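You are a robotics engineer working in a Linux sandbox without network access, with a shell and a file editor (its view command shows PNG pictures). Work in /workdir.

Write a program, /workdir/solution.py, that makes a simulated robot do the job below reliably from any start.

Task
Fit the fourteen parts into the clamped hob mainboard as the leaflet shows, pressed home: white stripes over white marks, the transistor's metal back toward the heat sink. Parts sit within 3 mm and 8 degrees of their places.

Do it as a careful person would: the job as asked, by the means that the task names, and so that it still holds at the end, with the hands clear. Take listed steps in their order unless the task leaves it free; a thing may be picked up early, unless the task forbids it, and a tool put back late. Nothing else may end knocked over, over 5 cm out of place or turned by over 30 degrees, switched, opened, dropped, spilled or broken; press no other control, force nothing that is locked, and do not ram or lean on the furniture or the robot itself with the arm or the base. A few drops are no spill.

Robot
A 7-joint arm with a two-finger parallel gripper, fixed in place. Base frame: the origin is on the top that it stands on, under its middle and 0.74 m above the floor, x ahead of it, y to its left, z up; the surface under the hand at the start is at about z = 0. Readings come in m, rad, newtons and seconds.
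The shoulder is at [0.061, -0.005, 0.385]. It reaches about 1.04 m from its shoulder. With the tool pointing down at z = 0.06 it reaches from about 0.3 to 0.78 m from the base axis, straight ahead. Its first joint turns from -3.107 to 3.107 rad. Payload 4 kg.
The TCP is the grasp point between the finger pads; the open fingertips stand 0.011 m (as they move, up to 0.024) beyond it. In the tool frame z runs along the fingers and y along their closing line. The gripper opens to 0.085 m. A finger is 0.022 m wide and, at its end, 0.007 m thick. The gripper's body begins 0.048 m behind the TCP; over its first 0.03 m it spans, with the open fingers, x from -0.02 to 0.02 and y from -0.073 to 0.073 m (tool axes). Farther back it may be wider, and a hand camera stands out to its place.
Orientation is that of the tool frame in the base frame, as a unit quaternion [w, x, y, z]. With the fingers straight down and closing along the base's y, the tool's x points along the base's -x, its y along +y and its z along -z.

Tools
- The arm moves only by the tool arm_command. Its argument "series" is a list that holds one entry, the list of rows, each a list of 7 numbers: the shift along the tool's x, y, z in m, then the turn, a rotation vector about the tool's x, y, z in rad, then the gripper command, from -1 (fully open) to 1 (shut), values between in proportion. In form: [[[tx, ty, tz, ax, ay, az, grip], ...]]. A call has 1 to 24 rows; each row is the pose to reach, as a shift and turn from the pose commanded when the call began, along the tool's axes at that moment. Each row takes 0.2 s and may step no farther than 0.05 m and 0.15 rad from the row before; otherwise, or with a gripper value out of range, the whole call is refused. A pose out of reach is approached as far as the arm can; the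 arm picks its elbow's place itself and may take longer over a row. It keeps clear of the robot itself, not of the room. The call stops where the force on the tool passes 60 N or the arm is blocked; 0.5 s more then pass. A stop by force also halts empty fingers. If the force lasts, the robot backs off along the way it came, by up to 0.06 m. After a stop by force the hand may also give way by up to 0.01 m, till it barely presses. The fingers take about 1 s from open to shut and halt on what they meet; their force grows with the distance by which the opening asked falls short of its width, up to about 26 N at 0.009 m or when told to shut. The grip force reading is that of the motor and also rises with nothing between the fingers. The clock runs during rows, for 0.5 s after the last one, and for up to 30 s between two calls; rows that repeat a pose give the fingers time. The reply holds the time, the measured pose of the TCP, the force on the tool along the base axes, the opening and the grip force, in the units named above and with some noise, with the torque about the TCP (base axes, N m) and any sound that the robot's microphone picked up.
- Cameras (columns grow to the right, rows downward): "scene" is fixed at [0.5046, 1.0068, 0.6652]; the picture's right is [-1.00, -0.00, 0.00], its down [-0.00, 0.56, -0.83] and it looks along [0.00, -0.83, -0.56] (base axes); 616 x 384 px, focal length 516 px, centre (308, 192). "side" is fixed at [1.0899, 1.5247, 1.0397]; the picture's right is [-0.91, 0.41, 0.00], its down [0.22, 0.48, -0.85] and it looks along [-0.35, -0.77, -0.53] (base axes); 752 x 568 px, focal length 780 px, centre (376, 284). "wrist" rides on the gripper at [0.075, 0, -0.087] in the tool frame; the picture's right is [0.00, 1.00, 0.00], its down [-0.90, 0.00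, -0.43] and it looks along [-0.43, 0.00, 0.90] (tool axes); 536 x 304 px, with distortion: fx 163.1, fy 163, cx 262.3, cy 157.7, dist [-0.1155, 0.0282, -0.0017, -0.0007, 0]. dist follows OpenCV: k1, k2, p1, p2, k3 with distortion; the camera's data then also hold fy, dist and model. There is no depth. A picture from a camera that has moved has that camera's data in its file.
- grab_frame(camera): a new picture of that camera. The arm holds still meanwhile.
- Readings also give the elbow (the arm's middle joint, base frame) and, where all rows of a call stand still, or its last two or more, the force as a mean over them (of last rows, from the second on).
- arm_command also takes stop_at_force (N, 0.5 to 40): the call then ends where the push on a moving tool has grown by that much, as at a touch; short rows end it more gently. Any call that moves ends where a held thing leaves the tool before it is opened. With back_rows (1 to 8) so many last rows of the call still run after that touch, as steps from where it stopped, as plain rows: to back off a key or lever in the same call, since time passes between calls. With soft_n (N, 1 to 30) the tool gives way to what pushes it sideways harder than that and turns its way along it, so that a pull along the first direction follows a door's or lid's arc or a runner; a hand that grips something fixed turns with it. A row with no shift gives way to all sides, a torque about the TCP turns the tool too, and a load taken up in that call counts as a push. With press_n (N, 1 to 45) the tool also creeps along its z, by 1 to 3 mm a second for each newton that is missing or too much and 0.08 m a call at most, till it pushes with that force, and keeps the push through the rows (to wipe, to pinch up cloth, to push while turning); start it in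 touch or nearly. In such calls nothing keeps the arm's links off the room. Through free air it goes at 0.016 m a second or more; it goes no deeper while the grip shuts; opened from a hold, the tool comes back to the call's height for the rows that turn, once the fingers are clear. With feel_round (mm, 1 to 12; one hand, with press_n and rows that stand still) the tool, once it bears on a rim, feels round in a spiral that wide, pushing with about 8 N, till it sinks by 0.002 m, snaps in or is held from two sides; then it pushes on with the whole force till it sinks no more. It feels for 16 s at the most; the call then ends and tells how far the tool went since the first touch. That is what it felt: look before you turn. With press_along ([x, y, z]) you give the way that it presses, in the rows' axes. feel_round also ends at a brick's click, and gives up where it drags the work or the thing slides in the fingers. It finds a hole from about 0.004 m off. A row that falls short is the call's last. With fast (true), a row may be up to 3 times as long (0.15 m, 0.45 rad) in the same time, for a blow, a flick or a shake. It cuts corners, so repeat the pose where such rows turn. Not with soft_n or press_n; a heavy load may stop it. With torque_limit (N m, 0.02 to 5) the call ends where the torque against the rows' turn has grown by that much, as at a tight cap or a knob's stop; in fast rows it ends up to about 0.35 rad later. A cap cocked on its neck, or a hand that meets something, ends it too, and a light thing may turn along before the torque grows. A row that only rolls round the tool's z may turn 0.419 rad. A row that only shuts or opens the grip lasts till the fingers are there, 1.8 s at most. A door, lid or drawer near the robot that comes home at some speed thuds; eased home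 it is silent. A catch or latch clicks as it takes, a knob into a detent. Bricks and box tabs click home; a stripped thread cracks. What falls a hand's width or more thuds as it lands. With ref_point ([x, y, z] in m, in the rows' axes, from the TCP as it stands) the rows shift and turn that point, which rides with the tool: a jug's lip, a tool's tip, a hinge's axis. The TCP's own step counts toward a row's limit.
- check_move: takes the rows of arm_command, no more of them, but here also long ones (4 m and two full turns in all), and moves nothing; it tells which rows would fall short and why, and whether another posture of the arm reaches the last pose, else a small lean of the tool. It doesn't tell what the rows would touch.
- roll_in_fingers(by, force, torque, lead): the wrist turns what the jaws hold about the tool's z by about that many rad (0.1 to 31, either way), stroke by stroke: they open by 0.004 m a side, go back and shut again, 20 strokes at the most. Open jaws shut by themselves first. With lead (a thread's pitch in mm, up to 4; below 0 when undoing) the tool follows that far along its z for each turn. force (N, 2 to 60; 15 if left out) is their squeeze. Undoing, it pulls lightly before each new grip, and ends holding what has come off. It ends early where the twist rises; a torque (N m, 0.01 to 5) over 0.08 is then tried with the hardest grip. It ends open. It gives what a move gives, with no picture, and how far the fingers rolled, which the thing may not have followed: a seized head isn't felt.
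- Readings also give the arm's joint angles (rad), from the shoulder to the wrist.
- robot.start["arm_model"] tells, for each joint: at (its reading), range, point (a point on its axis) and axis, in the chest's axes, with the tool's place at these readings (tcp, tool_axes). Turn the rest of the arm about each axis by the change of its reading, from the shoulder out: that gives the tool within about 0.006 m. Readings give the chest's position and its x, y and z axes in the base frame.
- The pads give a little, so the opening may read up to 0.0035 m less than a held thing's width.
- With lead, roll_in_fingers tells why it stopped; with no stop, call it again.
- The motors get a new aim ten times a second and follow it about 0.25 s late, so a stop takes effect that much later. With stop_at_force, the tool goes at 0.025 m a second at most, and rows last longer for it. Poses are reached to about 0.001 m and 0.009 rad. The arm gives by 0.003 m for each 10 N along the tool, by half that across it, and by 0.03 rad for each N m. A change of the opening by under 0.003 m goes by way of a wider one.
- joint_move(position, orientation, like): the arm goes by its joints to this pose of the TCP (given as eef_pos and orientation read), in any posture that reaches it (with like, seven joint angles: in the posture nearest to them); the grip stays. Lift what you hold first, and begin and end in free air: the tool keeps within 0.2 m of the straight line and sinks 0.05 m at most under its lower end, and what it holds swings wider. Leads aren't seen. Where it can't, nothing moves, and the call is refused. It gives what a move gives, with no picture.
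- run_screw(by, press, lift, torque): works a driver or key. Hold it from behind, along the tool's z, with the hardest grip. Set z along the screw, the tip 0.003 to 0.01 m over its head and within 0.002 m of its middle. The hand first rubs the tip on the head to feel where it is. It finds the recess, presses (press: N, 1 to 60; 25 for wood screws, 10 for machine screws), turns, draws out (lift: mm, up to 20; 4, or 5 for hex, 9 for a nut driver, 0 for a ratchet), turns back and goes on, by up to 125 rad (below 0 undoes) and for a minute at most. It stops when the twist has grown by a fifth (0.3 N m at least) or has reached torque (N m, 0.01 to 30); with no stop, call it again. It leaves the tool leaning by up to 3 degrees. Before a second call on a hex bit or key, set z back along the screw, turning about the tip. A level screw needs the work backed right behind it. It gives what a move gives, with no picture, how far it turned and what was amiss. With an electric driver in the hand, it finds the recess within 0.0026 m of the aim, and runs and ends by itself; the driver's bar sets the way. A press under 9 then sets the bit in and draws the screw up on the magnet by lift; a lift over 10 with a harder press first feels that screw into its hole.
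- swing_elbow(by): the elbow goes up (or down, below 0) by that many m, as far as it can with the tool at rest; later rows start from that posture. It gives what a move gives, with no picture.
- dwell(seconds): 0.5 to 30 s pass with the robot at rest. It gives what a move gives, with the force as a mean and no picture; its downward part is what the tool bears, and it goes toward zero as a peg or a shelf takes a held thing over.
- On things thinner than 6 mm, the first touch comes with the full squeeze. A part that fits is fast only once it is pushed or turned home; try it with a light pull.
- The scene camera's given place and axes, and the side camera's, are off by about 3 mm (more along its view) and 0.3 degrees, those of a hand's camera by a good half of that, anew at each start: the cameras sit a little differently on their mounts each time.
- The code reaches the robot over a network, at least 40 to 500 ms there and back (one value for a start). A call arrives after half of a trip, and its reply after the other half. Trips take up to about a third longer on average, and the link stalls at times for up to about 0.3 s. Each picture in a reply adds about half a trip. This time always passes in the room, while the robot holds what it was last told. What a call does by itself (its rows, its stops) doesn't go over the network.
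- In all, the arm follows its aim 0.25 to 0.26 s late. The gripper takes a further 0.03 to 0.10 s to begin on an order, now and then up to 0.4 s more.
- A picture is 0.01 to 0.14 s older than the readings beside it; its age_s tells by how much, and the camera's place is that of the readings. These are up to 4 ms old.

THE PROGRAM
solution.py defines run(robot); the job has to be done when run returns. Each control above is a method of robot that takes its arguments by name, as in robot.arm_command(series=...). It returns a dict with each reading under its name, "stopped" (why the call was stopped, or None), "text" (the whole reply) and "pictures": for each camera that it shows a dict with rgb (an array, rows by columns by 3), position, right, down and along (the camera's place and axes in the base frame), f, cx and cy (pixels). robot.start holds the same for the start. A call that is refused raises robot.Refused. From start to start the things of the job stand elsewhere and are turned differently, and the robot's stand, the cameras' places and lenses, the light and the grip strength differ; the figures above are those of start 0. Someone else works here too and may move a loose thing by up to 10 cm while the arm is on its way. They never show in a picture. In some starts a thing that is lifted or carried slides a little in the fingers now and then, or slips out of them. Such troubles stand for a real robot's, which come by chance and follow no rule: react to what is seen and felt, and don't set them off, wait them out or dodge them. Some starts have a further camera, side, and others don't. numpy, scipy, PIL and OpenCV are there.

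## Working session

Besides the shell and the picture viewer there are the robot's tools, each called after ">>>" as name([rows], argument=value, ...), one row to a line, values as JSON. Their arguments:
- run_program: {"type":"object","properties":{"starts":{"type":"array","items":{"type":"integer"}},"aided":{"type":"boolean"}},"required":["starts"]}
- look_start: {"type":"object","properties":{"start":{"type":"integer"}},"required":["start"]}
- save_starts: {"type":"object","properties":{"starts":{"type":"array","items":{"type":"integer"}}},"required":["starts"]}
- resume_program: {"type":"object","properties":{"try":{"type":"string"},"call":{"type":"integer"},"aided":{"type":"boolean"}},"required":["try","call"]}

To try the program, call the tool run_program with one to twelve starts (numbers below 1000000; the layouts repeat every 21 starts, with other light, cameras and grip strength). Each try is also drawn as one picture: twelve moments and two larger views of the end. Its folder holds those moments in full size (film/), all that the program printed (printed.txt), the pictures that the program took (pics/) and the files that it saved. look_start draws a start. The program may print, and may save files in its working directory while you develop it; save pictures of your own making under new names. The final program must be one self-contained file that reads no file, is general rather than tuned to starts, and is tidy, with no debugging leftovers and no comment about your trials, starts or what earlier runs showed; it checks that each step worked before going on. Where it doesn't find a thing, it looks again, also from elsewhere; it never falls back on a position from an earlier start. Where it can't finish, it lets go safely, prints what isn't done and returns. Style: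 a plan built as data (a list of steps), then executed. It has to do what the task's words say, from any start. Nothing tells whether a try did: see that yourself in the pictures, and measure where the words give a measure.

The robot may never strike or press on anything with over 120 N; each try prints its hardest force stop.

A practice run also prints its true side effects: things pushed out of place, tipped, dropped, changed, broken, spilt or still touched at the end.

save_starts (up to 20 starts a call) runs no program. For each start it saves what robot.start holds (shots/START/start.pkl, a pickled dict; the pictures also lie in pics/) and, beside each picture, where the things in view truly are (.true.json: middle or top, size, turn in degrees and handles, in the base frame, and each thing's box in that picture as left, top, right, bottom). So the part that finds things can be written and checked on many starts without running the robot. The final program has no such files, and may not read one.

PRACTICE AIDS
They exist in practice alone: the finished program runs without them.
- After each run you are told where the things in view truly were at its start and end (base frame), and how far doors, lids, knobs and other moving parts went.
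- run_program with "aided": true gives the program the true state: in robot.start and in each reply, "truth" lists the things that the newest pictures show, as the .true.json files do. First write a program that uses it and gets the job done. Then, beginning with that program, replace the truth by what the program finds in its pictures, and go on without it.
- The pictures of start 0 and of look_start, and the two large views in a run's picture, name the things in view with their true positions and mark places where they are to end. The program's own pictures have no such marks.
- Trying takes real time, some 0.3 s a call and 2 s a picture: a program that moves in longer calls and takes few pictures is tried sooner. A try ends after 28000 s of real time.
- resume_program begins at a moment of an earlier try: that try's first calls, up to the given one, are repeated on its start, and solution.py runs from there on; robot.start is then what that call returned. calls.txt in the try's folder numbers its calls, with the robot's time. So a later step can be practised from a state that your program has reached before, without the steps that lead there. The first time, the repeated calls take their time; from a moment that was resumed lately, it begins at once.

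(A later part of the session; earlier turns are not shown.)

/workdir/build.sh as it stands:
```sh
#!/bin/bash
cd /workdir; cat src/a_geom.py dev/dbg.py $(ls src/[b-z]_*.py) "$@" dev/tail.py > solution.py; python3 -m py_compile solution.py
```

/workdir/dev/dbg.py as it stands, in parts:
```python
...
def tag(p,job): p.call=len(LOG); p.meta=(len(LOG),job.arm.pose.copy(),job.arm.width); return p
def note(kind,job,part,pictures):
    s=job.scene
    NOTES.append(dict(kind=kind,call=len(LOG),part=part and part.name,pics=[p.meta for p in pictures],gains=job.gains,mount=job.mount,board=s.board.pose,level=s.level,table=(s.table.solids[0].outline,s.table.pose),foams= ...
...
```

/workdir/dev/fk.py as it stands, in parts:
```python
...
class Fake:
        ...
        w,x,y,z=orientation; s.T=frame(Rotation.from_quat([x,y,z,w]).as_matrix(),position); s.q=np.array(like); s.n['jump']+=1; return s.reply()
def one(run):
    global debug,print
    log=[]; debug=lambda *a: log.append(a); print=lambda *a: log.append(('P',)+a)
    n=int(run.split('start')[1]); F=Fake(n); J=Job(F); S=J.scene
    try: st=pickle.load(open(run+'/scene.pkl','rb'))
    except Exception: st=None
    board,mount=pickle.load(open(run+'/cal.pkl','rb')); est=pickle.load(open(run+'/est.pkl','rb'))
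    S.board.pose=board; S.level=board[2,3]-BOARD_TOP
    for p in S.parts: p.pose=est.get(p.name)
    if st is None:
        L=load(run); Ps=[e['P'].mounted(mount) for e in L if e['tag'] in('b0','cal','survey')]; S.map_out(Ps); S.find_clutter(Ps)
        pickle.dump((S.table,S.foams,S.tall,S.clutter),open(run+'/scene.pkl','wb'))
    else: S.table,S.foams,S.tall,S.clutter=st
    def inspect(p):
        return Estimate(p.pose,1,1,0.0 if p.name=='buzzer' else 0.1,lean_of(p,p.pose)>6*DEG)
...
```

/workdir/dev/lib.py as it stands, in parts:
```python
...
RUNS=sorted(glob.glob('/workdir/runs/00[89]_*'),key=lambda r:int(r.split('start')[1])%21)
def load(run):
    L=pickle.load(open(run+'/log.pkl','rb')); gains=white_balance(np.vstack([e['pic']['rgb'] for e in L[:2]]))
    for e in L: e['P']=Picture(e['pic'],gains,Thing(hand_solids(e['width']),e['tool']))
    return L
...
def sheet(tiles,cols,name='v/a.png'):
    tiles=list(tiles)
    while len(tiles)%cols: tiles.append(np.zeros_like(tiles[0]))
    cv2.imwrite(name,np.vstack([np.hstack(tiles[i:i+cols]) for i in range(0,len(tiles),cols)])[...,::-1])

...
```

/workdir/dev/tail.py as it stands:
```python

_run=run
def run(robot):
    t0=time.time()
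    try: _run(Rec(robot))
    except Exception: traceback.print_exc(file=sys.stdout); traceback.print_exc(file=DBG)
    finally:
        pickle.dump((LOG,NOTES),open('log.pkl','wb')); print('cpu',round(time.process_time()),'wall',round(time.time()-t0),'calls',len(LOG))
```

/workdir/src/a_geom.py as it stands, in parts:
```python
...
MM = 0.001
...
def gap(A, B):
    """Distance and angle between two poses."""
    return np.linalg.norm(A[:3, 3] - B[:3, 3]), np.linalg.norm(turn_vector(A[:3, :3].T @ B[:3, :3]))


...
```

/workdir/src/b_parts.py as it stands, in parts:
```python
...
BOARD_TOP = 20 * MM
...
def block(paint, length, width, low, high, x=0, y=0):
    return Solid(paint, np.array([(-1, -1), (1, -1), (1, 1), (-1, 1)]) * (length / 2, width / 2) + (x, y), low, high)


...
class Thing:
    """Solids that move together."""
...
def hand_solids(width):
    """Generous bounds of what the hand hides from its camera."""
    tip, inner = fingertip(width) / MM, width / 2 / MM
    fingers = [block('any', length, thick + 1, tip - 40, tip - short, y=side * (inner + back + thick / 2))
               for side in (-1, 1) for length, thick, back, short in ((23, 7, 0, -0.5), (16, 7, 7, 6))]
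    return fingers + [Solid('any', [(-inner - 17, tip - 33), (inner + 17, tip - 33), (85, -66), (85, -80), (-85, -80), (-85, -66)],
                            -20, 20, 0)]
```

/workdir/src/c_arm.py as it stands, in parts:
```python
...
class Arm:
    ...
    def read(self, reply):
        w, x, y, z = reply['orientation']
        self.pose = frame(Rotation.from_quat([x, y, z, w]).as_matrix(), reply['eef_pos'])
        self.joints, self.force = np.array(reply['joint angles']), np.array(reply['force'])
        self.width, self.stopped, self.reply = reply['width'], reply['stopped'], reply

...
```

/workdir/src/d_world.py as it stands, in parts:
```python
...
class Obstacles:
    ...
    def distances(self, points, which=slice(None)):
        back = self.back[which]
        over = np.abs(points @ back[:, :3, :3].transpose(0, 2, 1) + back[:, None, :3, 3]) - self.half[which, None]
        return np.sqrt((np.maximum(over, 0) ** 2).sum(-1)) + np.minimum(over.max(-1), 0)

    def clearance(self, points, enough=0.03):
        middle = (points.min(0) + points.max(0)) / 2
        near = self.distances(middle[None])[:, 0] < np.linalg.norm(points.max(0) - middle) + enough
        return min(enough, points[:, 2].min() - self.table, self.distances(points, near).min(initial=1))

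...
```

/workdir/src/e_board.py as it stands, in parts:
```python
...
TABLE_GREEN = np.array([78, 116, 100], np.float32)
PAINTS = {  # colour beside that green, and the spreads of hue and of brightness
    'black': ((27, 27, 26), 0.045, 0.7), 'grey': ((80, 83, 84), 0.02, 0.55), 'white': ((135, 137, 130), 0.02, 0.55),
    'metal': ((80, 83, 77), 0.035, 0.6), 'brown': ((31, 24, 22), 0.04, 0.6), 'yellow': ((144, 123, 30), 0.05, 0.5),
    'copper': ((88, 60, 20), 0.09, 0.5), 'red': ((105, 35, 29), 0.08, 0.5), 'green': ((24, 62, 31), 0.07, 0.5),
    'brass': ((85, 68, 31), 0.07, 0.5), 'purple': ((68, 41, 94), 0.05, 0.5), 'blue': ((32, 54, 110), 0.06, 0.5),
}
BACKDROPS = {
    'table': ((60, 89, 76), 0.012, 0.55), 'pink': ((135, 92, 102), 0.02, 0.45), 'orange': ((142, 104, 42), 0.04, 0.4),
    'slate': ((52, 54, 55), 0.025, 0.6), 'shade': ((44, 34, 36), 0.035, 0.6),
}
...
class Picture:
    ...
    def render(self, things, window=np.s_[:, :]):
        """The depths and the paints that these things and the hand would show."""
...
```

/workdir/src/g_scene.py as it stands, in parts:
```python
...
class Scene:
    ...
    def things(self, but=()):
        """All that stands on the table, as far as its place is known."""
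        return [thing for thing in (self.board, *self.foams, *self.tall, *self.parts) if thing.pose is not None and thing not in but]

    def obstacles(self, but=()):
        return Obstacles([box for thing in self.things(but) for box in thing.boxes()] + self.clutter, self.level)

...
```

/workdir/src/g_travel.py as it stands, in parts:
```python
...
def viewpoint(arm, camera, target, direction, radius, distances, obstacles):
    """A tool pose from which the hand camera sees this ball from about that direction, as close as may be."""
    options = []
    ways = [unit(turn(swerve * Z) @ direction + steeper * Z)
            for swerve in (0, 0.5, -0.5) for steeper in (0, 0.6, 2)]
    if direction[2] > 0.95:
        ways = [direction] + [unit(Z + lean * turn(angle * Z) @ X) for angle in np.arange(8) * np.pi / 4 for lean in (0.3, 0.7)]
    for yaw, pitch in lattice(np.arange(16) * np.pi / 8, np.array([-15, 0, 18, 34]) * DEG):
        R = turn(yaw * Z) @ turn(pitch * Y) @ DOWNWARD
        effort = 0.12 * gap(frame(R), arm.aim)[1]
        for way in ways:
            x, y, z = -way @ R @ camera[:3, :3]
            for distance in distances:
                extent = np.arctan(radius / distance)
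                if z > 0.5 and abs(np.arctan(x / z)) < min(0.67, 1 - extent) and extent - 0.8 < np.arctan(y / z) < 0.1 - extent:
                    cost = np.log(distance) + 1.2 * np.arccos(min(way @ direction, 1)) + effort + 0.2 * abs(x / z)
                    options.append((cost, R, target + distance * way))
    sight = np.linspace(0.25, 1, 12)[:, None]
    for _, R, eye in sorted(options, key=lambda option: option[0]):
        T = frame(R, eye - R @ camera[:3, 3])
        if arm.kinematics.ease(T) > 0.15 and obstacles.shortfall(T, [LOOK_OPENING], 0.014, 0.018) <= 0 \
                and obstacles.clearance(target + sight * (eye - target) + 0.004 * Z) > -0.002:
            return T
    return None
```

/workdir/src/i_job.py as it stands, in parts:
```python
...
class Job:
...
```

```bash
cd /workdir && python3 - <<'E'
import re
p='src/g_travel.py'; s=open(p).read()
s=s.replace("""                and obstacles.clearance(target + sight * (eye - target) + 0.004 * Z) > -0.002:""","""                and obstacles.distances(target + sight * (eye - target) + 0.004 * Z).min(initial=1) > -0.002:""")
open(p,'w').write(s)
E
cat > dev/fk2.py <<'E'
# fake robot with a flat renderer: catches logic errors of the whole pipeline
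src=open('/workdir/dev/fk.py').read(); exec(src[:src.index('def one(run)')])
run_=[r for r in RUNS if r.split('start')[1]==sys.argv[1]][0]
n=int(sys.argv[1]); W=Scene()
board,mount=pickle.load(open(run_+'/cal.pkl','rb')); est=pickle.load(open(run_+'/est.pkl','rb'))
W.board.pose=board; W.level=board[2,3]-BOARD_TOP; W.table,W.foams,W.tall,W.clutter=pickle.load(open(run_+'/scene.pkl','rb'))
for p in W.parts: p.pose=est.get(p.name)
holes=Thing([block('black',1.8,1.8,-1,0.02,*(h[:2]/MM)) for p in W.parts for h in p.pins+p.seat],board)
COL={k:v[0] for k,v in (PAINTS|BACKDROPS).items()}; COL.update(table=TABLE_GREEN,any=(150,150,150),pin=(170,170,170),ridge=(150,150,150),print=(120,120,120))
class F2(Fake):
    def grab_frame(s,camera):
        d=dict(s.start['pictures']['wrist']); C=s.T@CAM
        d.update(position=C[:3,3],right=C[:3,0],down=C[:3,1],along=C[:3,2])
        P=Picture(d,np.ones(3),Thing(hand_solids(s.w),s.T)); _,paints=P.render([W.table,holes,*W.things()])
        rgb=np.zeros(paints.shape+(3,),np.float32)
        for k in np.unique(paints): rgb[paints==k]=COL[k]
        d['rgb']=(cv2.GaussianBlur(rgb,(0,0),0.6)+np.random.randn(*rgb.shape)).clip(0,255).astype(np.uint8); s.last=d['rgb']; s.pics.append(d['rgb'])
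        return dict(pictures=dict(wrist=d))
F=F2(n); F.pics=[]; J=Job(F); CAM=J.camera
t0=time.time()
def debug(*a): print('%.0f'%(time.time()-t0),*a) if a[0] not in('travel','   ->','spot') else None
for step in (J.find_board,J.map_table,J.measure_board,J.survey): step()
print(F.n,F.t,[(p.name,np.round(gap(p.pose,q.pose)[0],3)) for p,q in zip(J.scene.parts,W.parts) if p.pose is not None and q.pose is not None])
for p in J.scene.parts[:3]: J.inspect(p)
sheet([cv2.resize(p,None,fx=0.5,fy=0.5) for p in F.pics],6)
E
timeout 550 python3 dev/fk2.py 21
```

```text
3 board 0.91 [0.5393 0.0701 0.02  ]
7 map 0.79 [-0.01    0.2645  0.    ] 2
20 CAL [0.5388 0.07   0.0214] [-0.1165  0.0791  0.1173  0.5759  0.5404  0.1153] 0.88125
39 map 0.77 [-0.008   0.2665  0.    ] 2
86    errors []
86 SURVEY 80 10 [] 0
{'jump': 0, 'elbow': 0} 80.00000000000041 [('heat sink', 0.0), ('transistor', 0.001), ('rectifier', 0.0), ('black capacitor', 0.0), ('ring choke', 0.0), ('transformer', 0.0), ('grey capacitor', 0.0), ('control card', 0.0), ('relay', 0.0), ('yellow capacitor', 0.0), ('fuse', 0.0), ('buzzer', 0.0), ('purple can', 0.0), ('blue can', 0.0)]
94 inspect heat sink 3 (0.75, 1.08, 0.472, False, 'at [-329.8, -148.3, 14.0] up [0.0, 1.0, 0.0] yaw -40', '')
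102 inspect transistor 3 (0.73, 0.94, 0.089, False, 'at [-316.9, -5.2, 24.5] up [0.0, 0.0, 1.0] yaw 1', '')
108 inspect rectifier 3 (0.71, 0.83, 0.057, False, 'at [258.0, -58.3, 24.0] up [0.0, 0.0, 1.0] yaw 18', '')
```

```bash
cd /workdir && ./build.sh
```

```text
(no output)
```

>>> run_program(starts=[0,4,12], aided=true)

```text
start 0: the program ran to its end; ended at 3371 s after 1239 calls; force stops 0; side effects: none; picture: runs/011_start0/film.png
truly, at the start (base frame, m): heat sink middle [0.75, 0.443, 0.019], turned -2.0 degrees; power transistor middle [0.759, 0.297, 0.022], turned -135.0 degrees; rectifier module middle [0.315, -0.071, 0.021], turned -117.0 degrees; ring choke middle [0.38, 0.096, 0.008], turned 129.0 degrees; black film capacitor middle [0.691, 0.064, 0.009], turned -149.0 degrees; control card middle [0.35, -0.112, 0.025], turned -117.0 degrees; grey film capacitor middle [0.552, 0.288, 0.01], turned 153.0 degrees; small transformer middle [0.611, -0.029, 0.014], turned -173.0 degrees; ceramic fuse middle [0.352, -0.276, 0.003], turned 44.0 degrees; yellow film capacitor middle [0.75, 0.113, 0.007], turned 43.0 degrees; white relay middle [0.461, -0.117, 0.008], turned -28.0 degrees; blue can capacitor middle [0.654, -0.007, 0.007], turned 160.0 degrees; purple can capacitor middle [0.642, 0.364, 0.006], turned 105.0 degrees; buzzer middle [0.525, -0.108, 0.01], turned 159.0 degrees; leaflet middle [0.728, -0.115, 0.133], turned -134.0 degrees; pink parts block middle [0.313, -0.076, 0.012], turned -117.0 degrees
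truly, at the end (base frame, m): heat sink middle [0.608, 0.079, 0.033], turned 45.0 degrees; power transistor middle [0.613, 0.111, 0.028], turned -135.0 degrees; rectifier module middle [0.581, 0.079, 0.027], turned -135.0 degrees; ring choke middle [0.551, 0.023, 0.035], turned 45.0 degrees; black film capacitor middle [0.368, 0.183, 0.009], turned -178.0 degrees; control card middle [0.585, 0.241, 0.009], turned -126.0 degrees; grey film capacitor middle [0.524, 0.055, 0.032], turned 45.0 degrees; small transformer middle [0.484, 0.014, 0.028], turned 45.0 degrees; ceramic fuse middle [0.568, 0.158, 0.027], turned 45.0 degrees; yellow film capacitor middle [0.533, 0.123, 0.028], turned 45.0 degrees; white relay middle [0.506, 0.096, 0.025], turned -135.0 degrees; blue can capacitor middle [0.454, -0.118, 0.007], turned 168.0 degrees; purple can capacitor middle [0.455, 0.173, 0.006], turned -90.0 degrees; buzzer middle [0.443, 0.034, 0.025], turned -135.0 degrees; leaflet middle [0.728, -0.115, 0.133], turned -134.0 degrees; pink parts block middle [0.313, -0.076, 0.012], turned -117.0 degrees
transistor: it is not where it seemed to be; trying again
black capacitor: the arm finds no way there; trying again
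relay: it has been moved; trying again
buzzer: it did not snap home; trying again
purple can: it did not snap home; trying again
purple can: it slipped out of the fingers; trying again
purple can: the arm finds no way there; trying again
Not done: the purple can is not fitted
blue can: the arm finds no way there; trying again
blue can: the arm finds no way there; trying again
blue can: the arm finds no way there; trying again
blue can: the arm finds no way there; trying again
blue can: the arm finds no way there; trying again
blue can: the arm finds no way there; trying again
blue can: the arm finds no way there; trying again
blue can: the arm finds no way there; trying again
blue can: the arm finds no way there; trying again
Not done: the blue can is not fitted
Not fitted: ['purple can', 'blue can']
cpu 643 wall 2988 calls 1237

start 4: the program ran to its end; ended at 7395 s after 2826 calls; force stops 0; side effects: none; picture: runs/011_start4/film.png
truly, at the start (base frame, m): heat sink middle [0.462, -0.403, 0.019], turned 10.0 degrees; power transistor middle [0.525, -0.275, 0.022], turned -176.0 degrees; rectifier module middle [0.001, -0.231, 0.021], turned 177.0 degrees; ring choke middle [0.286, -0.101, 0.008], turned -146.0 degrees; black film capacitor middle [0.331, -0.393, 0.009], turned 42.0 degrees; control card middle [-0.021, -0.28, 0.025], turned 177.0 degrees; grey film capacitor middle [0.423, -0.073, 0.01], turned 46.0 degrees; small transformer middle [0.354, -0.067, 0.014], turned 100.0 degrees; ceramic fuse middle [0.089, -0.358, 0.003], turned 78.0 degrees; yellow film capacitor middle [0.173, -0.381, 0.007], turned -46.0 degrees; white relay middle [0.07, -0.331, 0.008], turned 5.0 degrees; blue can capacitor middle [-0.135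, -0.336, 0.007], turned -120.0 degrees; purple can capacitor middle [0.598, -0.375, 0.006], turned 143.0 degrees; buzzer middle [-0.185, -0.179, 0.01], turned 144.0 degrees; pink parts block middle [0.463, -0.28, 0.007], turned -176.0 degrees; leaflet middle [0.23, -0.538, 0.133], turned 180.0 degrees
truly, at the end (base frame, m): heat sink middle [0.176, -0.41, 0.014], turned 4.0 degrees; power transistor middle [0.312, -0.305, 0.028], turned 180.0 degrees; rectifier module middle [0.266, -0.305, 0.027], turned 180.0 degrees; ring choke middle [0.456, -0.15, 0.008], turned -150.0 degrees; black film capacitor middle [0.259, -0.016, 0.009], turned 23.0 degrees; control card middle [0.013, -0.309, 0.003], turned -67.0 degrees; grey film capacitor middle [0.424, -0.059, 0.01], turned 151.0 degrees; small transformer middle [0.152, -0.282, 0.028], turned 0.0 degrees; ceramic fuse middle [0.089, -0.358, 0.003], turned 78.0 degrees; yellow film capacitor middle [0.169, -0.374, 0.007], turned -53.0 degrees; white relay middle [-0.024, -0.386, 0.008], turned -90.0 degrees; blue can capacitor middle [-0.151, -0.362, 0.007], turned 112.0 degrees; purple can capacitor middle [0.167, -0.24, 0.028], turned -180.0 degrees; buzzer middle [0.137, -0.24, 0.025], turned -180.0 degrees; ring gear middle [-0.305, -0.347, 0.008], turned -90.0 degrees; pink parts block middle [-0.009, -0.215, 0.012], turned 179.0 degrees
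t fitted
relay: the arm finds no way there; trying again
relay: the arm finds no way there; trying again
relay: the arm finds no way there; trying again
relay: the arm finds no way there; trying again
relay: the arm finds no way there; trying again
relay: the arm finds no way there; trying again
relay: the arm finds no way there; trying again
relay: the arm finds no way there; trying again
relay: the arm finds no way there; trying again
Not done: the relay is not fitted
yellow capacitor: the fingers met something; trying again
yellow capacitor: the fingers met something; trying again
yellow capacitor: the fingers met something; trying again
yellow capacitor: the fingers met something; trying again
yellow capacitor: the fingers met something; trying again
yellow capacitor: the fingers met something; trying again
yellow capacitor: the fingers met something; trying again
yellow capacitor: the fingers met something; trying again
yellow capacitor: the fingers met something; trying again
yellow capacitor: the fingers met something; trying again
Not done: the yellow capacitor is not fitted
fuse: the fingers met something; trying again
fuse: the fingers met something; trying again
fuse: the fingers met something; trying again
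fuse: the fingers met something; trying again
fuse: the fingers met something; trying again
fuse: the fingers met something; trying again
fuse: the fingers met something; trying again
fuse: the fingers met something; trying again
fuse: the fingers met something; trying again
fuse: the fingers met something; trying again
Not done: the fuse is not fitted
buzzer: the fingers find no hold on it; trying again
purple can: it did not snap home; trying again
purple can: it slipped out of the fingers; trying again
purple can: the fingers did not shut on it as they should; trying again
purple can: it did not snap home; trying again
purple can: it did not snap home; trying again
blue can: it did not snap home; trying again
blue can: it did not snap home; trying again
blue can: it did not snap home; trying again
blue can: it did not snap home; trying again
blue can: it did not snap home; trying again
blue can: it did not snap home; trying again
blue can: it did not snap home; trying again
blue can: it did not snap home; trying again
blue can: it did not snap home; trying again
Not done: the blue can is not fitted
Not fitted: ['black capacitor', 'ring choke', 'grey capacitor', 'relay', 'yellow capacitor', 'fuse', 'blue can']
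cpu 1654 wall 7077 calls 2818

start 12: the program ran to its end; ended at 6137 s after 2365 calls; force stops 0; side effects: none; picture: runs/011_start12/film.png
truly, at the start (base frame, m): heat sink middle [0.546, -0.07, 0.019], turned -129.0 degrees; power transistor middle [0.597, -0.327, 0.022], turned 180.0 degrees; rectifier module middle [-0.017, -0.287, 0.021], turned -163.0 degrees; ring choke middle [0.379, -0.451, 0.008], turned 68.0 degrees; black film capacitor middle [0.038, -0.562, 0.009], turned 23.0 degrees; control card middle [-0.021, -0.34, 0.025], turned -163.0 degrees; grey film capacitor middle [0.66, -0.388, 0.01], turned 80.0 degrees; small transformer middle [0.553, -0.452, 0.014], turned -70.0 degrees; ceramic fuse middle [0.041, -0.469, 0.003], turned -175.0 degrees; yellow film capacitor middle [0.251, -0.427, 0.007], turned 54.0 degrees; white relay middle [0.104, -0.37, 0.008], turned 113.0 degrees; blue can capacitor middle [0.33, -0.235, 0.007], turned -156.0 degrees; purple can capacitor middle [0.449, -0.176, 0.006], turned -75.0 degrees; buzzer middle [0.138, -0.469, 0.01], turned 180.0 degrees; leaflet middle [0.304, -0.595, 0.133], turned -179.0 degrees; pink parts block middle [0.535, -0.327, 0.007], turned 180.0 degrees
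truly, at the end (base frame, m): heat sink middle [0.031, -0.242, 0.032], turned -180.0 degrees; power transistor middle [0.547, -0.355, 0.017], turned 88.0 degrees; rectifier module middle [0.035, -0.442, 0.002], turned 83.0 degrees; ring choke middle [0.256, -0.374, 0.036], turned 0.0 degrees; black film capacitor middle [-0.037, -0.524, 0.009], turned 30.0 degrees; control card middle [0.338, -0.326, 0.031], turned 180.0 degrees; grey film capacitor middle [0.26, -0.332, 0.032], turned 180.0 degrees; small transformer middle [0.202, -0.332, 0.028], turned 0.0 degrees; ceramic fuse middle [0.115, -0.433, 0.003], turned -30.0 degrees; yellow film capacitor middle [0.314, -0.29, 0.028], turned 180.0 degrees; white relay middle [0.276, -0.29, 0.025], turned 0.0 degrees; blue can capacitor middle [0.244, -0.29, 0.03], turned -180.0 degrees; purple can capacitor middle [0.215, -0.29, 0.028], turned -180.0 degrees; buzzer middle [0.187, -0.29, 0.024], turned 180.0 degrees; pink parts block middle [-0.022, -0.289, 0.012], turned -162.0 degrees; leaflet middle [0.304, -0.595, 0.133], turned -179.0 degrees
transistor: it is not where it seemed to be; trying again
transistor: the arm finds no way there; trying again
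transistor: the fingers met something; trying again
transistor: it has been moved; trying again
transistor: the fingers met something; trying again
transistor: it has been moved; trying again
transistor: the fingers met something; trying again
transistor: it has been moved; trying again
transistor: the fingers met something; trying again
transistor: it has been moved; trying again
Not done: the transistor is not fitted
rectifier: it slipped out of the fingers; trying again
rectifier: the fingers did not shut on it as they should; trying again
Not done: the rectifier is not fitted
Not done: the black capacitor is not fitted
ring choke: it slipped out of the fingers; trying again
ring choke: it slipped out of the fingers; trying again
relay: the arm finds no way there; trying again
relay: the arm finds no way there; trying again
relay: it did not snap home; trying again
relay: the fingers did not shut on it as they should; trying again
fuse: the fingers did not shut on it as they should; trying again
fuse: the fingers did not shut on it as they should; trying again
fuse: the fingers did not shut on it as they should; trying again
fuse: the fingers did not shut on it as they should; trying again
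fuse: the fingers did not shut on it as they should; trying again
fuse: it slipped out of the fingers; trying again
fuse: the fingers did not shut on it as they should; trying again
fuse: the fingers did not shut on it as they should; trying again
fuse: the fingers did not shut on it as they should; trying again
fuse: the fingers did not shut on it as they should; trying again
Not done: the fuse is not fitted
purple can: it slipped out of the fingers; trying again
purple can: the fingers did not shut on it as they should; trying again
purple can: it slipped out of the fingers; trying again
blue can: the fingers did not shut on it as they should; trying again
blue can: the fingers did not shut on it as they should; trying again
blue can: it did not snap home; trying again
blue can: it slipped out of the fingers; trying again
blue can: it slipped out of the fingers; trying again
Not fitted: ['transistor', 'rectifier', 'black capacitor', 'fuse']
cpu 1510 wall 6231 calls 2357
```

```bash
cd /workdir && grep -v "travel\|   ->\| spot " runs/011_start0/debug.txt | cut -c1-230 | head -120
```

```text
#5 board 0.84 [0.5342 0.0628 0.02  ]
#12 map 0.86 [-0.016   0.2575  0.    ] 2
#23 CAL [0.5385 0.0693 0.0207] [ 2.3968  1.8477  0.1088 -2.7248  1.3029  2.1124] 0.93125
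#46 map 0.8 [-0.004   0.2675  0.    ] 2
#46    errors [('transistor', 'ERR [-414.4, -419.9, 6.2] dy'), ('buzzer', 'ERR [237.2, 404.6, 13.4] dya')]
#46 SURVEY 117.5 10 [] 12
#46 ===== heat sink 117.5
#56 inspect heat sink 3 (0.4, 0.68, 0.234, False, 'at [-414.0, -115.7, 22.0] up [0.0, 0.0, 1.0] yaw 132', 'ERR [-0.4, 0.8, 0.7] dyaw 0 tilt 0/0')
#56 move heat sink plug_in 11.0 3.6 0.028 0.004 [[-0.0, -1.0, -0.0], [0.5, 0.0, -0.9]] at [-56.0, 42.0, 36.0] up [0.0, 0.0, 1.0] yaw 180
#61 hover 0.9710252 0.0359 0.036000000000000004
#64 grasp [ 0.0528 -0.1787  0.2921] [ 0.1 -0.1 -0.1] None
#65 shut 0.0281 0.028 [ 0.1146  0.2804 -0.2711] [-0.3 -1.   0.2]
#74    at [-0.1  0.5  9. ] [-0.   0.3 -0.8] 0.0281 None 
#75    at [-0.7  0.3  7.5] [ 0.4  1.1 -1. ] 0.0281 None 
#76    at [0.1 0.3 5.4] [-1.6  3.7  8.9] 0.0281 None 
#77 STOP stopped in row 3: it sank and bears again, or is held from two sides; the commanded pose is now the measured one [-0.3, 0.2, -0.3]
#77    at [-0.8  0.3  0.1] [-0.1  0.4 -0.3] 0.0281 snap 
#81 ===== transistor 229.9
#90 inspect transistor 3 (0.04, 0.13, 0.006, False, 'at [274.2, -3.2, 30.5] up [0.0, 0.0, 1.0] yaw 18', 'ERR [-416.7, -419.2, 6.2] dyaw 18 tilt 0/0')
#90 TROUBLE it is not where it seemed to be
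#90 ===== transistor 258.0
#99 map 0.75 [-0.006   0.2645  0.    ] 2
#123 map 0.71 [-0.003   0.2685  0.    ] 2
#123    errors []
#123 SURVEY 338.1 10 [] 43
#132 inspect transistor 3 (0.56, 0.64, 0.166, False, 'at [-316.9, -5.2, 24.5] up [0.0, 0.0, 1.0] yaw 0', 'ERR [-0.0, -0.0, 0.2] dyaw 0 tilt 0/0')
#132 move transistor plug_in 9.3 2.2 0.016 0.004 [[1.0, 0.0, 0.0], [0.0, 0.5, -0.9]] at [-82.0, 23.0, 30.5] up [0.0, 0.0, 1.0] yaw 0
#136 hover 0.95186543 0.024 0.024
#139 grasp [ 0.343  -0.4145 -0.259 ] [-0.1  0.  -0.2] None
#140 shut 0.0162 0.016 [ 0.4232 -0.0204  0.1969] [0.3 0.6 0.5]
#146    at [-0.1  0.2  9.1] [-0.5  0.6  0.6] 0.0162 None 
#147    at [-0.3  0.   5.4] [-0.6  0.1 -0.3] 0.0162 None 
#148    at [-0.4 -0.1 -0.2] [ 3.4 -3.1  9.9] 0.0162 snap 
#153 ===== rectifier 441.1
#161 inspect rectifier 3 (0.59, 0.59, 0.051, False, 'at [258.4, -58.6, 24.0] up [0.0, 0.0, 1.0] yaw 17', 'ERR [-0.6, -0.9, 0.7] dyaw 0 tilt 0/0')
#161 move rectifier plug_in 10.1 2.4 0.03 0.004 [[1.0, 0.0, 0.0], [0.0, -0.3, -1.0]] at [-36.0, 23.0, 30.0] up [0.0, 0.0, 1.0] yaw 0
#167 hover 0.60671735 0.038 0.038
#170 grasp [ 0.4387 -0.18    0.1764] [-0.5  0.9 -0.1] None
#171 shut 0.0302 0.03 [ 0.2782 -0.3074 -0.2571] [-1.   0.4  0.4]
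#174    at [-0.2  0.2  9. ] [ 0.4 -0.3  0.1] 0.0302 None 
#175    at [-0.1 -0.1  7.2] [-0.8  0.8 -0.1] 0.0302 None 
#176    at [-1.2 -0.1  4.9] [ 3.7 -1.9  9. ] 0.0302 None 
#177 STOP stopped in row 3: it sank and bears again, or is held from two sides; the commanded pose is now the measured one [-0.4, -1.3, 0.2]
#177    at [-0.5 -0.5  0.1] [1.2 0.6 0.2] 0.0302 snap 
#182 ===== black capacitor 516.1
#190 inspect black capacitor 3 (0.45, 0.63, 0.037, False, 'at [-104.4, 107.7, 8.5] up [0.0, 1.0, 0.0] yaw -13', 'ERR [-1.0, 0.4, 0.2] dyaw 0 tilt 89/90')
#190 move black capacitor set_down 9.1 4.0 0.036000000000000004 0.004 [[1.0, 0.0, 0.0], [0.0, -1.0, -0.0]] at [-15.0, -165.0, 8.5] up [0.0, 1.0, 0.0] yaw -14
#193 hover 0.6429656 0.0441 0.044000000000000004
#196 grasp [ 0.1344 -0.0374 -0.0552] [0.9 0.2 0.6] None
#197 shut 0.0363 0.036000000000000004 [ 0.1025 -0.0946  0.0552] [0.  0.2 0.2]
#202 down [ 0.132  -0.2311  3.1   ] [ 0.2  0.9 -0.3] stopped in row 3: the force on the tool changed by as much as was asked; the commanded pose now lies on the row's line, as far along as the tool got
#204 ===== black capacitor 576.3
#214 inspect black capacitor 3 (0.41, 0.58, 0.032, False, 'at [-14.3, -164.4, 8.5] up [0.0, 1.0, 0.0] yaw -15', 'ERR [-0.0, 0.1, 0.2] dyaw 0 tilt 89/90')
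#214 move black capacitor plug_in 9.7 3.3 0.036000000000000004 0.004 [[-1.0, -0.0, -0.0], [0.0, -0.6, -0.8]] at [80.0, 42.0, 34.0] up [0.0, 0.0, 1.0] yaw 0
#220 hover 0.63445544 0.044 0.044000000000000004
#223 grasp [-0.4127  0.0892  0.2905] [-0.1  0.1  0. ] None
#224 shut 0.0362 0.036000000000000004 [ 0.4043 -0.4894 -0.1558] [ 0.6 -0.3 -1. ]
#229 down [-0.026   0.3591  0.    ] [-0.3  1.3  0.7] stopped in row 5: the force on the tool changed by as much as was asked; the commanded pose now lies on the row's line, as far along as the tool got
#231 TROUBLE the arm finds no way there
#231 ===== black capacitor 641.4
#239 inspect black capacitor 3 (0.38, 0.56, 0.027, False, 'at [-13.6, -164.3, 8.5] up [0.0, 1.0, 0.0] yaw -16', 'ERR [-0.6, -0.5, 0.2] dyaw -1 tilt 89/90')
#239 move black capacitor plug_in 8.9 3.3 0.036000000000000004 0.004 [[1.0, 0.0, 0.0], [0.0, -0.7, -0.7]] at [80.0, 42.0, 34.0] up [0.0, 0.0, 1.0] yaw 180
#241 hover None 0.044 0.044000000000000004
#244 grasp [0.7666 0.5455 0.5954] [-0.4  0.3  0.7] None
#245 shut 0.0361 0.036000000000000004 [ 0.4883 -0.6538 -0.2122] [0.5 0.  0. ]
#252    at [-0.1 -0.4  9.4] [-0.2 -0.4 -1.2] 0.0361 None 
#253    at [0.4 0.4 6.8] [-0.7 -0.7  0. ] 0.0361 None 
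#254    at [0.9 0.6 4.5] [-1.7  1.8  9.2] 0.0361 None 
#255 STOP stopped in row 3: it sank and bears again, or is held from two sides; the commanded pose is now the measured one [0.1, 0.2, 0.9]
#255    at [ 0.4  0.9 -0.4] [0.2 0.1 0.9] 0.0361 snap 
#260 ===== ring choke 712.1
#261 HEARD pop
#272 inspect ring choke 3 (0.54, 0.5, 0.139, False, 'at [91.0, -130.9, 8.0] up [0.0, -1.0, 0.0] yaw 85', 'ERR [-0.6, -0.4, 0.7] dyaw 181 tilt 89/90')
#272 move ring choke plug_in 9.2 2.6 0.033 0.004 [[1.0, 0.0, 0.0], [0.0, 0.6, -0.8]] at [24.0, 42.0, 38.0] up [0.0, 0.0, 1.0] yaw 0
#279 hover 0.44503435 0.0409 0.041
#282 grasp [ 0.0193  0.2683 -0.1926] [ 0.3 -0.9 -0.6] None
#283 shut 0.0328 0.033 [ 0.2698 -0.1901 -0.0219] [-0.2 -0.1  0.9]
#289    at [-0.1 -0.2  9.1] [-0.7  0.4 -0.9] 0.0328 None 
#290    at [-0.3 -0.5  4.4] [-0.6  0.6 -0.1] 0.0328 None 
#291    at [-0.  -0.6 -0.8] [ 1.1 -2.7  6.9] 0.0328 snap 
#295 ===== transformer 792.5
#304 inspect transformer 3 (0.47, 0.53, 0.243, False, 'at [18.5, 120.1, 16.5] up [0.0, 0.0, 1.0] yaw 141', 'ERR [-0.6, 0.3, 0.2] dyaw 178 tilt 0/0')
#304 move transformer plug_in 12.7 4.2 0.019 0.004 [[-0.0, -1.0, -0.0], [0.0, 0.0, -1.0]] at [78.0, 0.0, 30.5] up [0.0, 0.0, 1.0] yaw 0
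#311 hover 0.3964313 0.0269 0.027
#314 grasp [-0.1715 -0.3841 -0.0263] [-0.3 -0.7 -0.2] None
#315 shut 0.0193 0.019 [-0.5299  0.5316  0.1263] [-1.2 -0.1  1.3]
#322    at [0.1 0.6 8.4] [ 0.2  0.5 -1.1] 0.0189 None 
#323    at [-1.5  0.   7.5] [-0.4 -0.4 -0.1] 0.0189 None 
#324    at [-1.5  0.   0. ] [-0.2 -1.8  9.2] 0.0189 snap 
#328 ===== grey capacitor 879.5
#337 inspect grey capacitor 3 (0.64, 0.69, 0.047, False, 'at [-160.8, -144.3, 9.5] up [0.0, 1.0, 0.0] yaw 107', 'ERR [-0.3, -0.3, 0.2] dyaw 179 tilt 89/90')
#337 move grey capacitor plug_in 9.7 3.4 0.032 0.004 [[1.0, 0.0, 0.0], [0.0, -0.7, -0.7]] at [20.0, 0.0, 35.0] up [0.0, 0.0, 1.0] yaw 0
#343 hover 0.8733481 0.0398 0.04
#346 grasp [0.7202 0.1017 0.3385] [0.4 0.3 0.8] None
#347 shut 0.0321 0.032 [0.3727 0.549  0.0354] [-0.1  0.   0.7]
#357    at [-0.2  0.1  9. ] [-0.1  0.6  0.2] 0.0321 None 
#358    at [-0.   0.4  6.9] [-0.2  0.1 -0.6] 0.0321 None 
#359    at [-0.2  0.7 -0. ] [0.8 0.3 8.1] 0.0321 snap 
#364 ===== control card 954.7
#375 inspect control card 3 (0.55, 0.67, 0.193, False, 'at [262.0, -4.3, 28.0] up [0.0, 0.0, 1.0] yaw 17', 'ERR [-0.2, -0.7, 0.7] dyaw 0 tilt 0/0')
#375 move control card plug_in 12.2 4.0 0.04 0.004 [[1.0, 0.0, 0.0], [0.0, -0.3, -1.0]] at [-58.0, -6.0, 34.0] up [0.0, 0.0, 1.0] yaw 0
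#379 hover 0.6207082 0.0482 0.048
#382 grasp [ 0.3209  0.5217 -0.0606] [0.3 0.1 0.3] None
#383 shut 0.0399 0.04 [-0.2812 -0.2028  0.1381] [ 1.2 -0.2 -0.5]
#389    at [-0.8 -0.3  9.1] [ 0.3  0.1 -0.7] 0.0399 None 
#390    at [-1.2  0.2  5.3] [-0.2 -0.1  0.5] 0.0399 None 
#391    at [-1.2  0.3  4.7] [ 2.7 -0.8 10.2] 0.0399 None 
#392 STOP stopped in row 3: it sank and bears again, or is held from two sides; the commanded pose is now the measured one [0.2, -1.0, 1.4]
#392    at [ 0.1  0.4 -0.5] [0.6 0.8 1.4] 0.0399 snap 
#397 ===== relay 1038.0
#398 HEARD pop
#409 inspect relay 3 (0.67, 0.87, 0.06, False, 'at [189.2, 77.9, 8.0] up [0.0, 1.0, 0.0] yaw 106', 'ERR [0.2, 0.1, 0.7] dyaw 0 tilt 89/90')
#409 move relay plug_in 9.5 2.9 0.019 0.004 [[-1.0, -0.0, -0.0], [0.0, -0.6, -0.8]] at [4.0, -42.0, 28.0] up [0.0, 0.0, 1.0] yaw 180
#416 hover -0.030299965 0.0402 0.027
#416 TROUBLE it has been moved
#416 ===== relay 1091.4
#422 STOP stopped in row 10: the held thing left the tool; the commanded pose is now the measured one [0.0, 0.4, -0.5]
#422 HEARD thud
#422 NO TRAVEL [0.5385 0.0693 0.0007] [0. 0. 1.] stopped in row 10: the held thing left the tool; the commanded pose is now the measured one
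#427 map 0.71 [-0.006   0.2645  0.    ] 2
```

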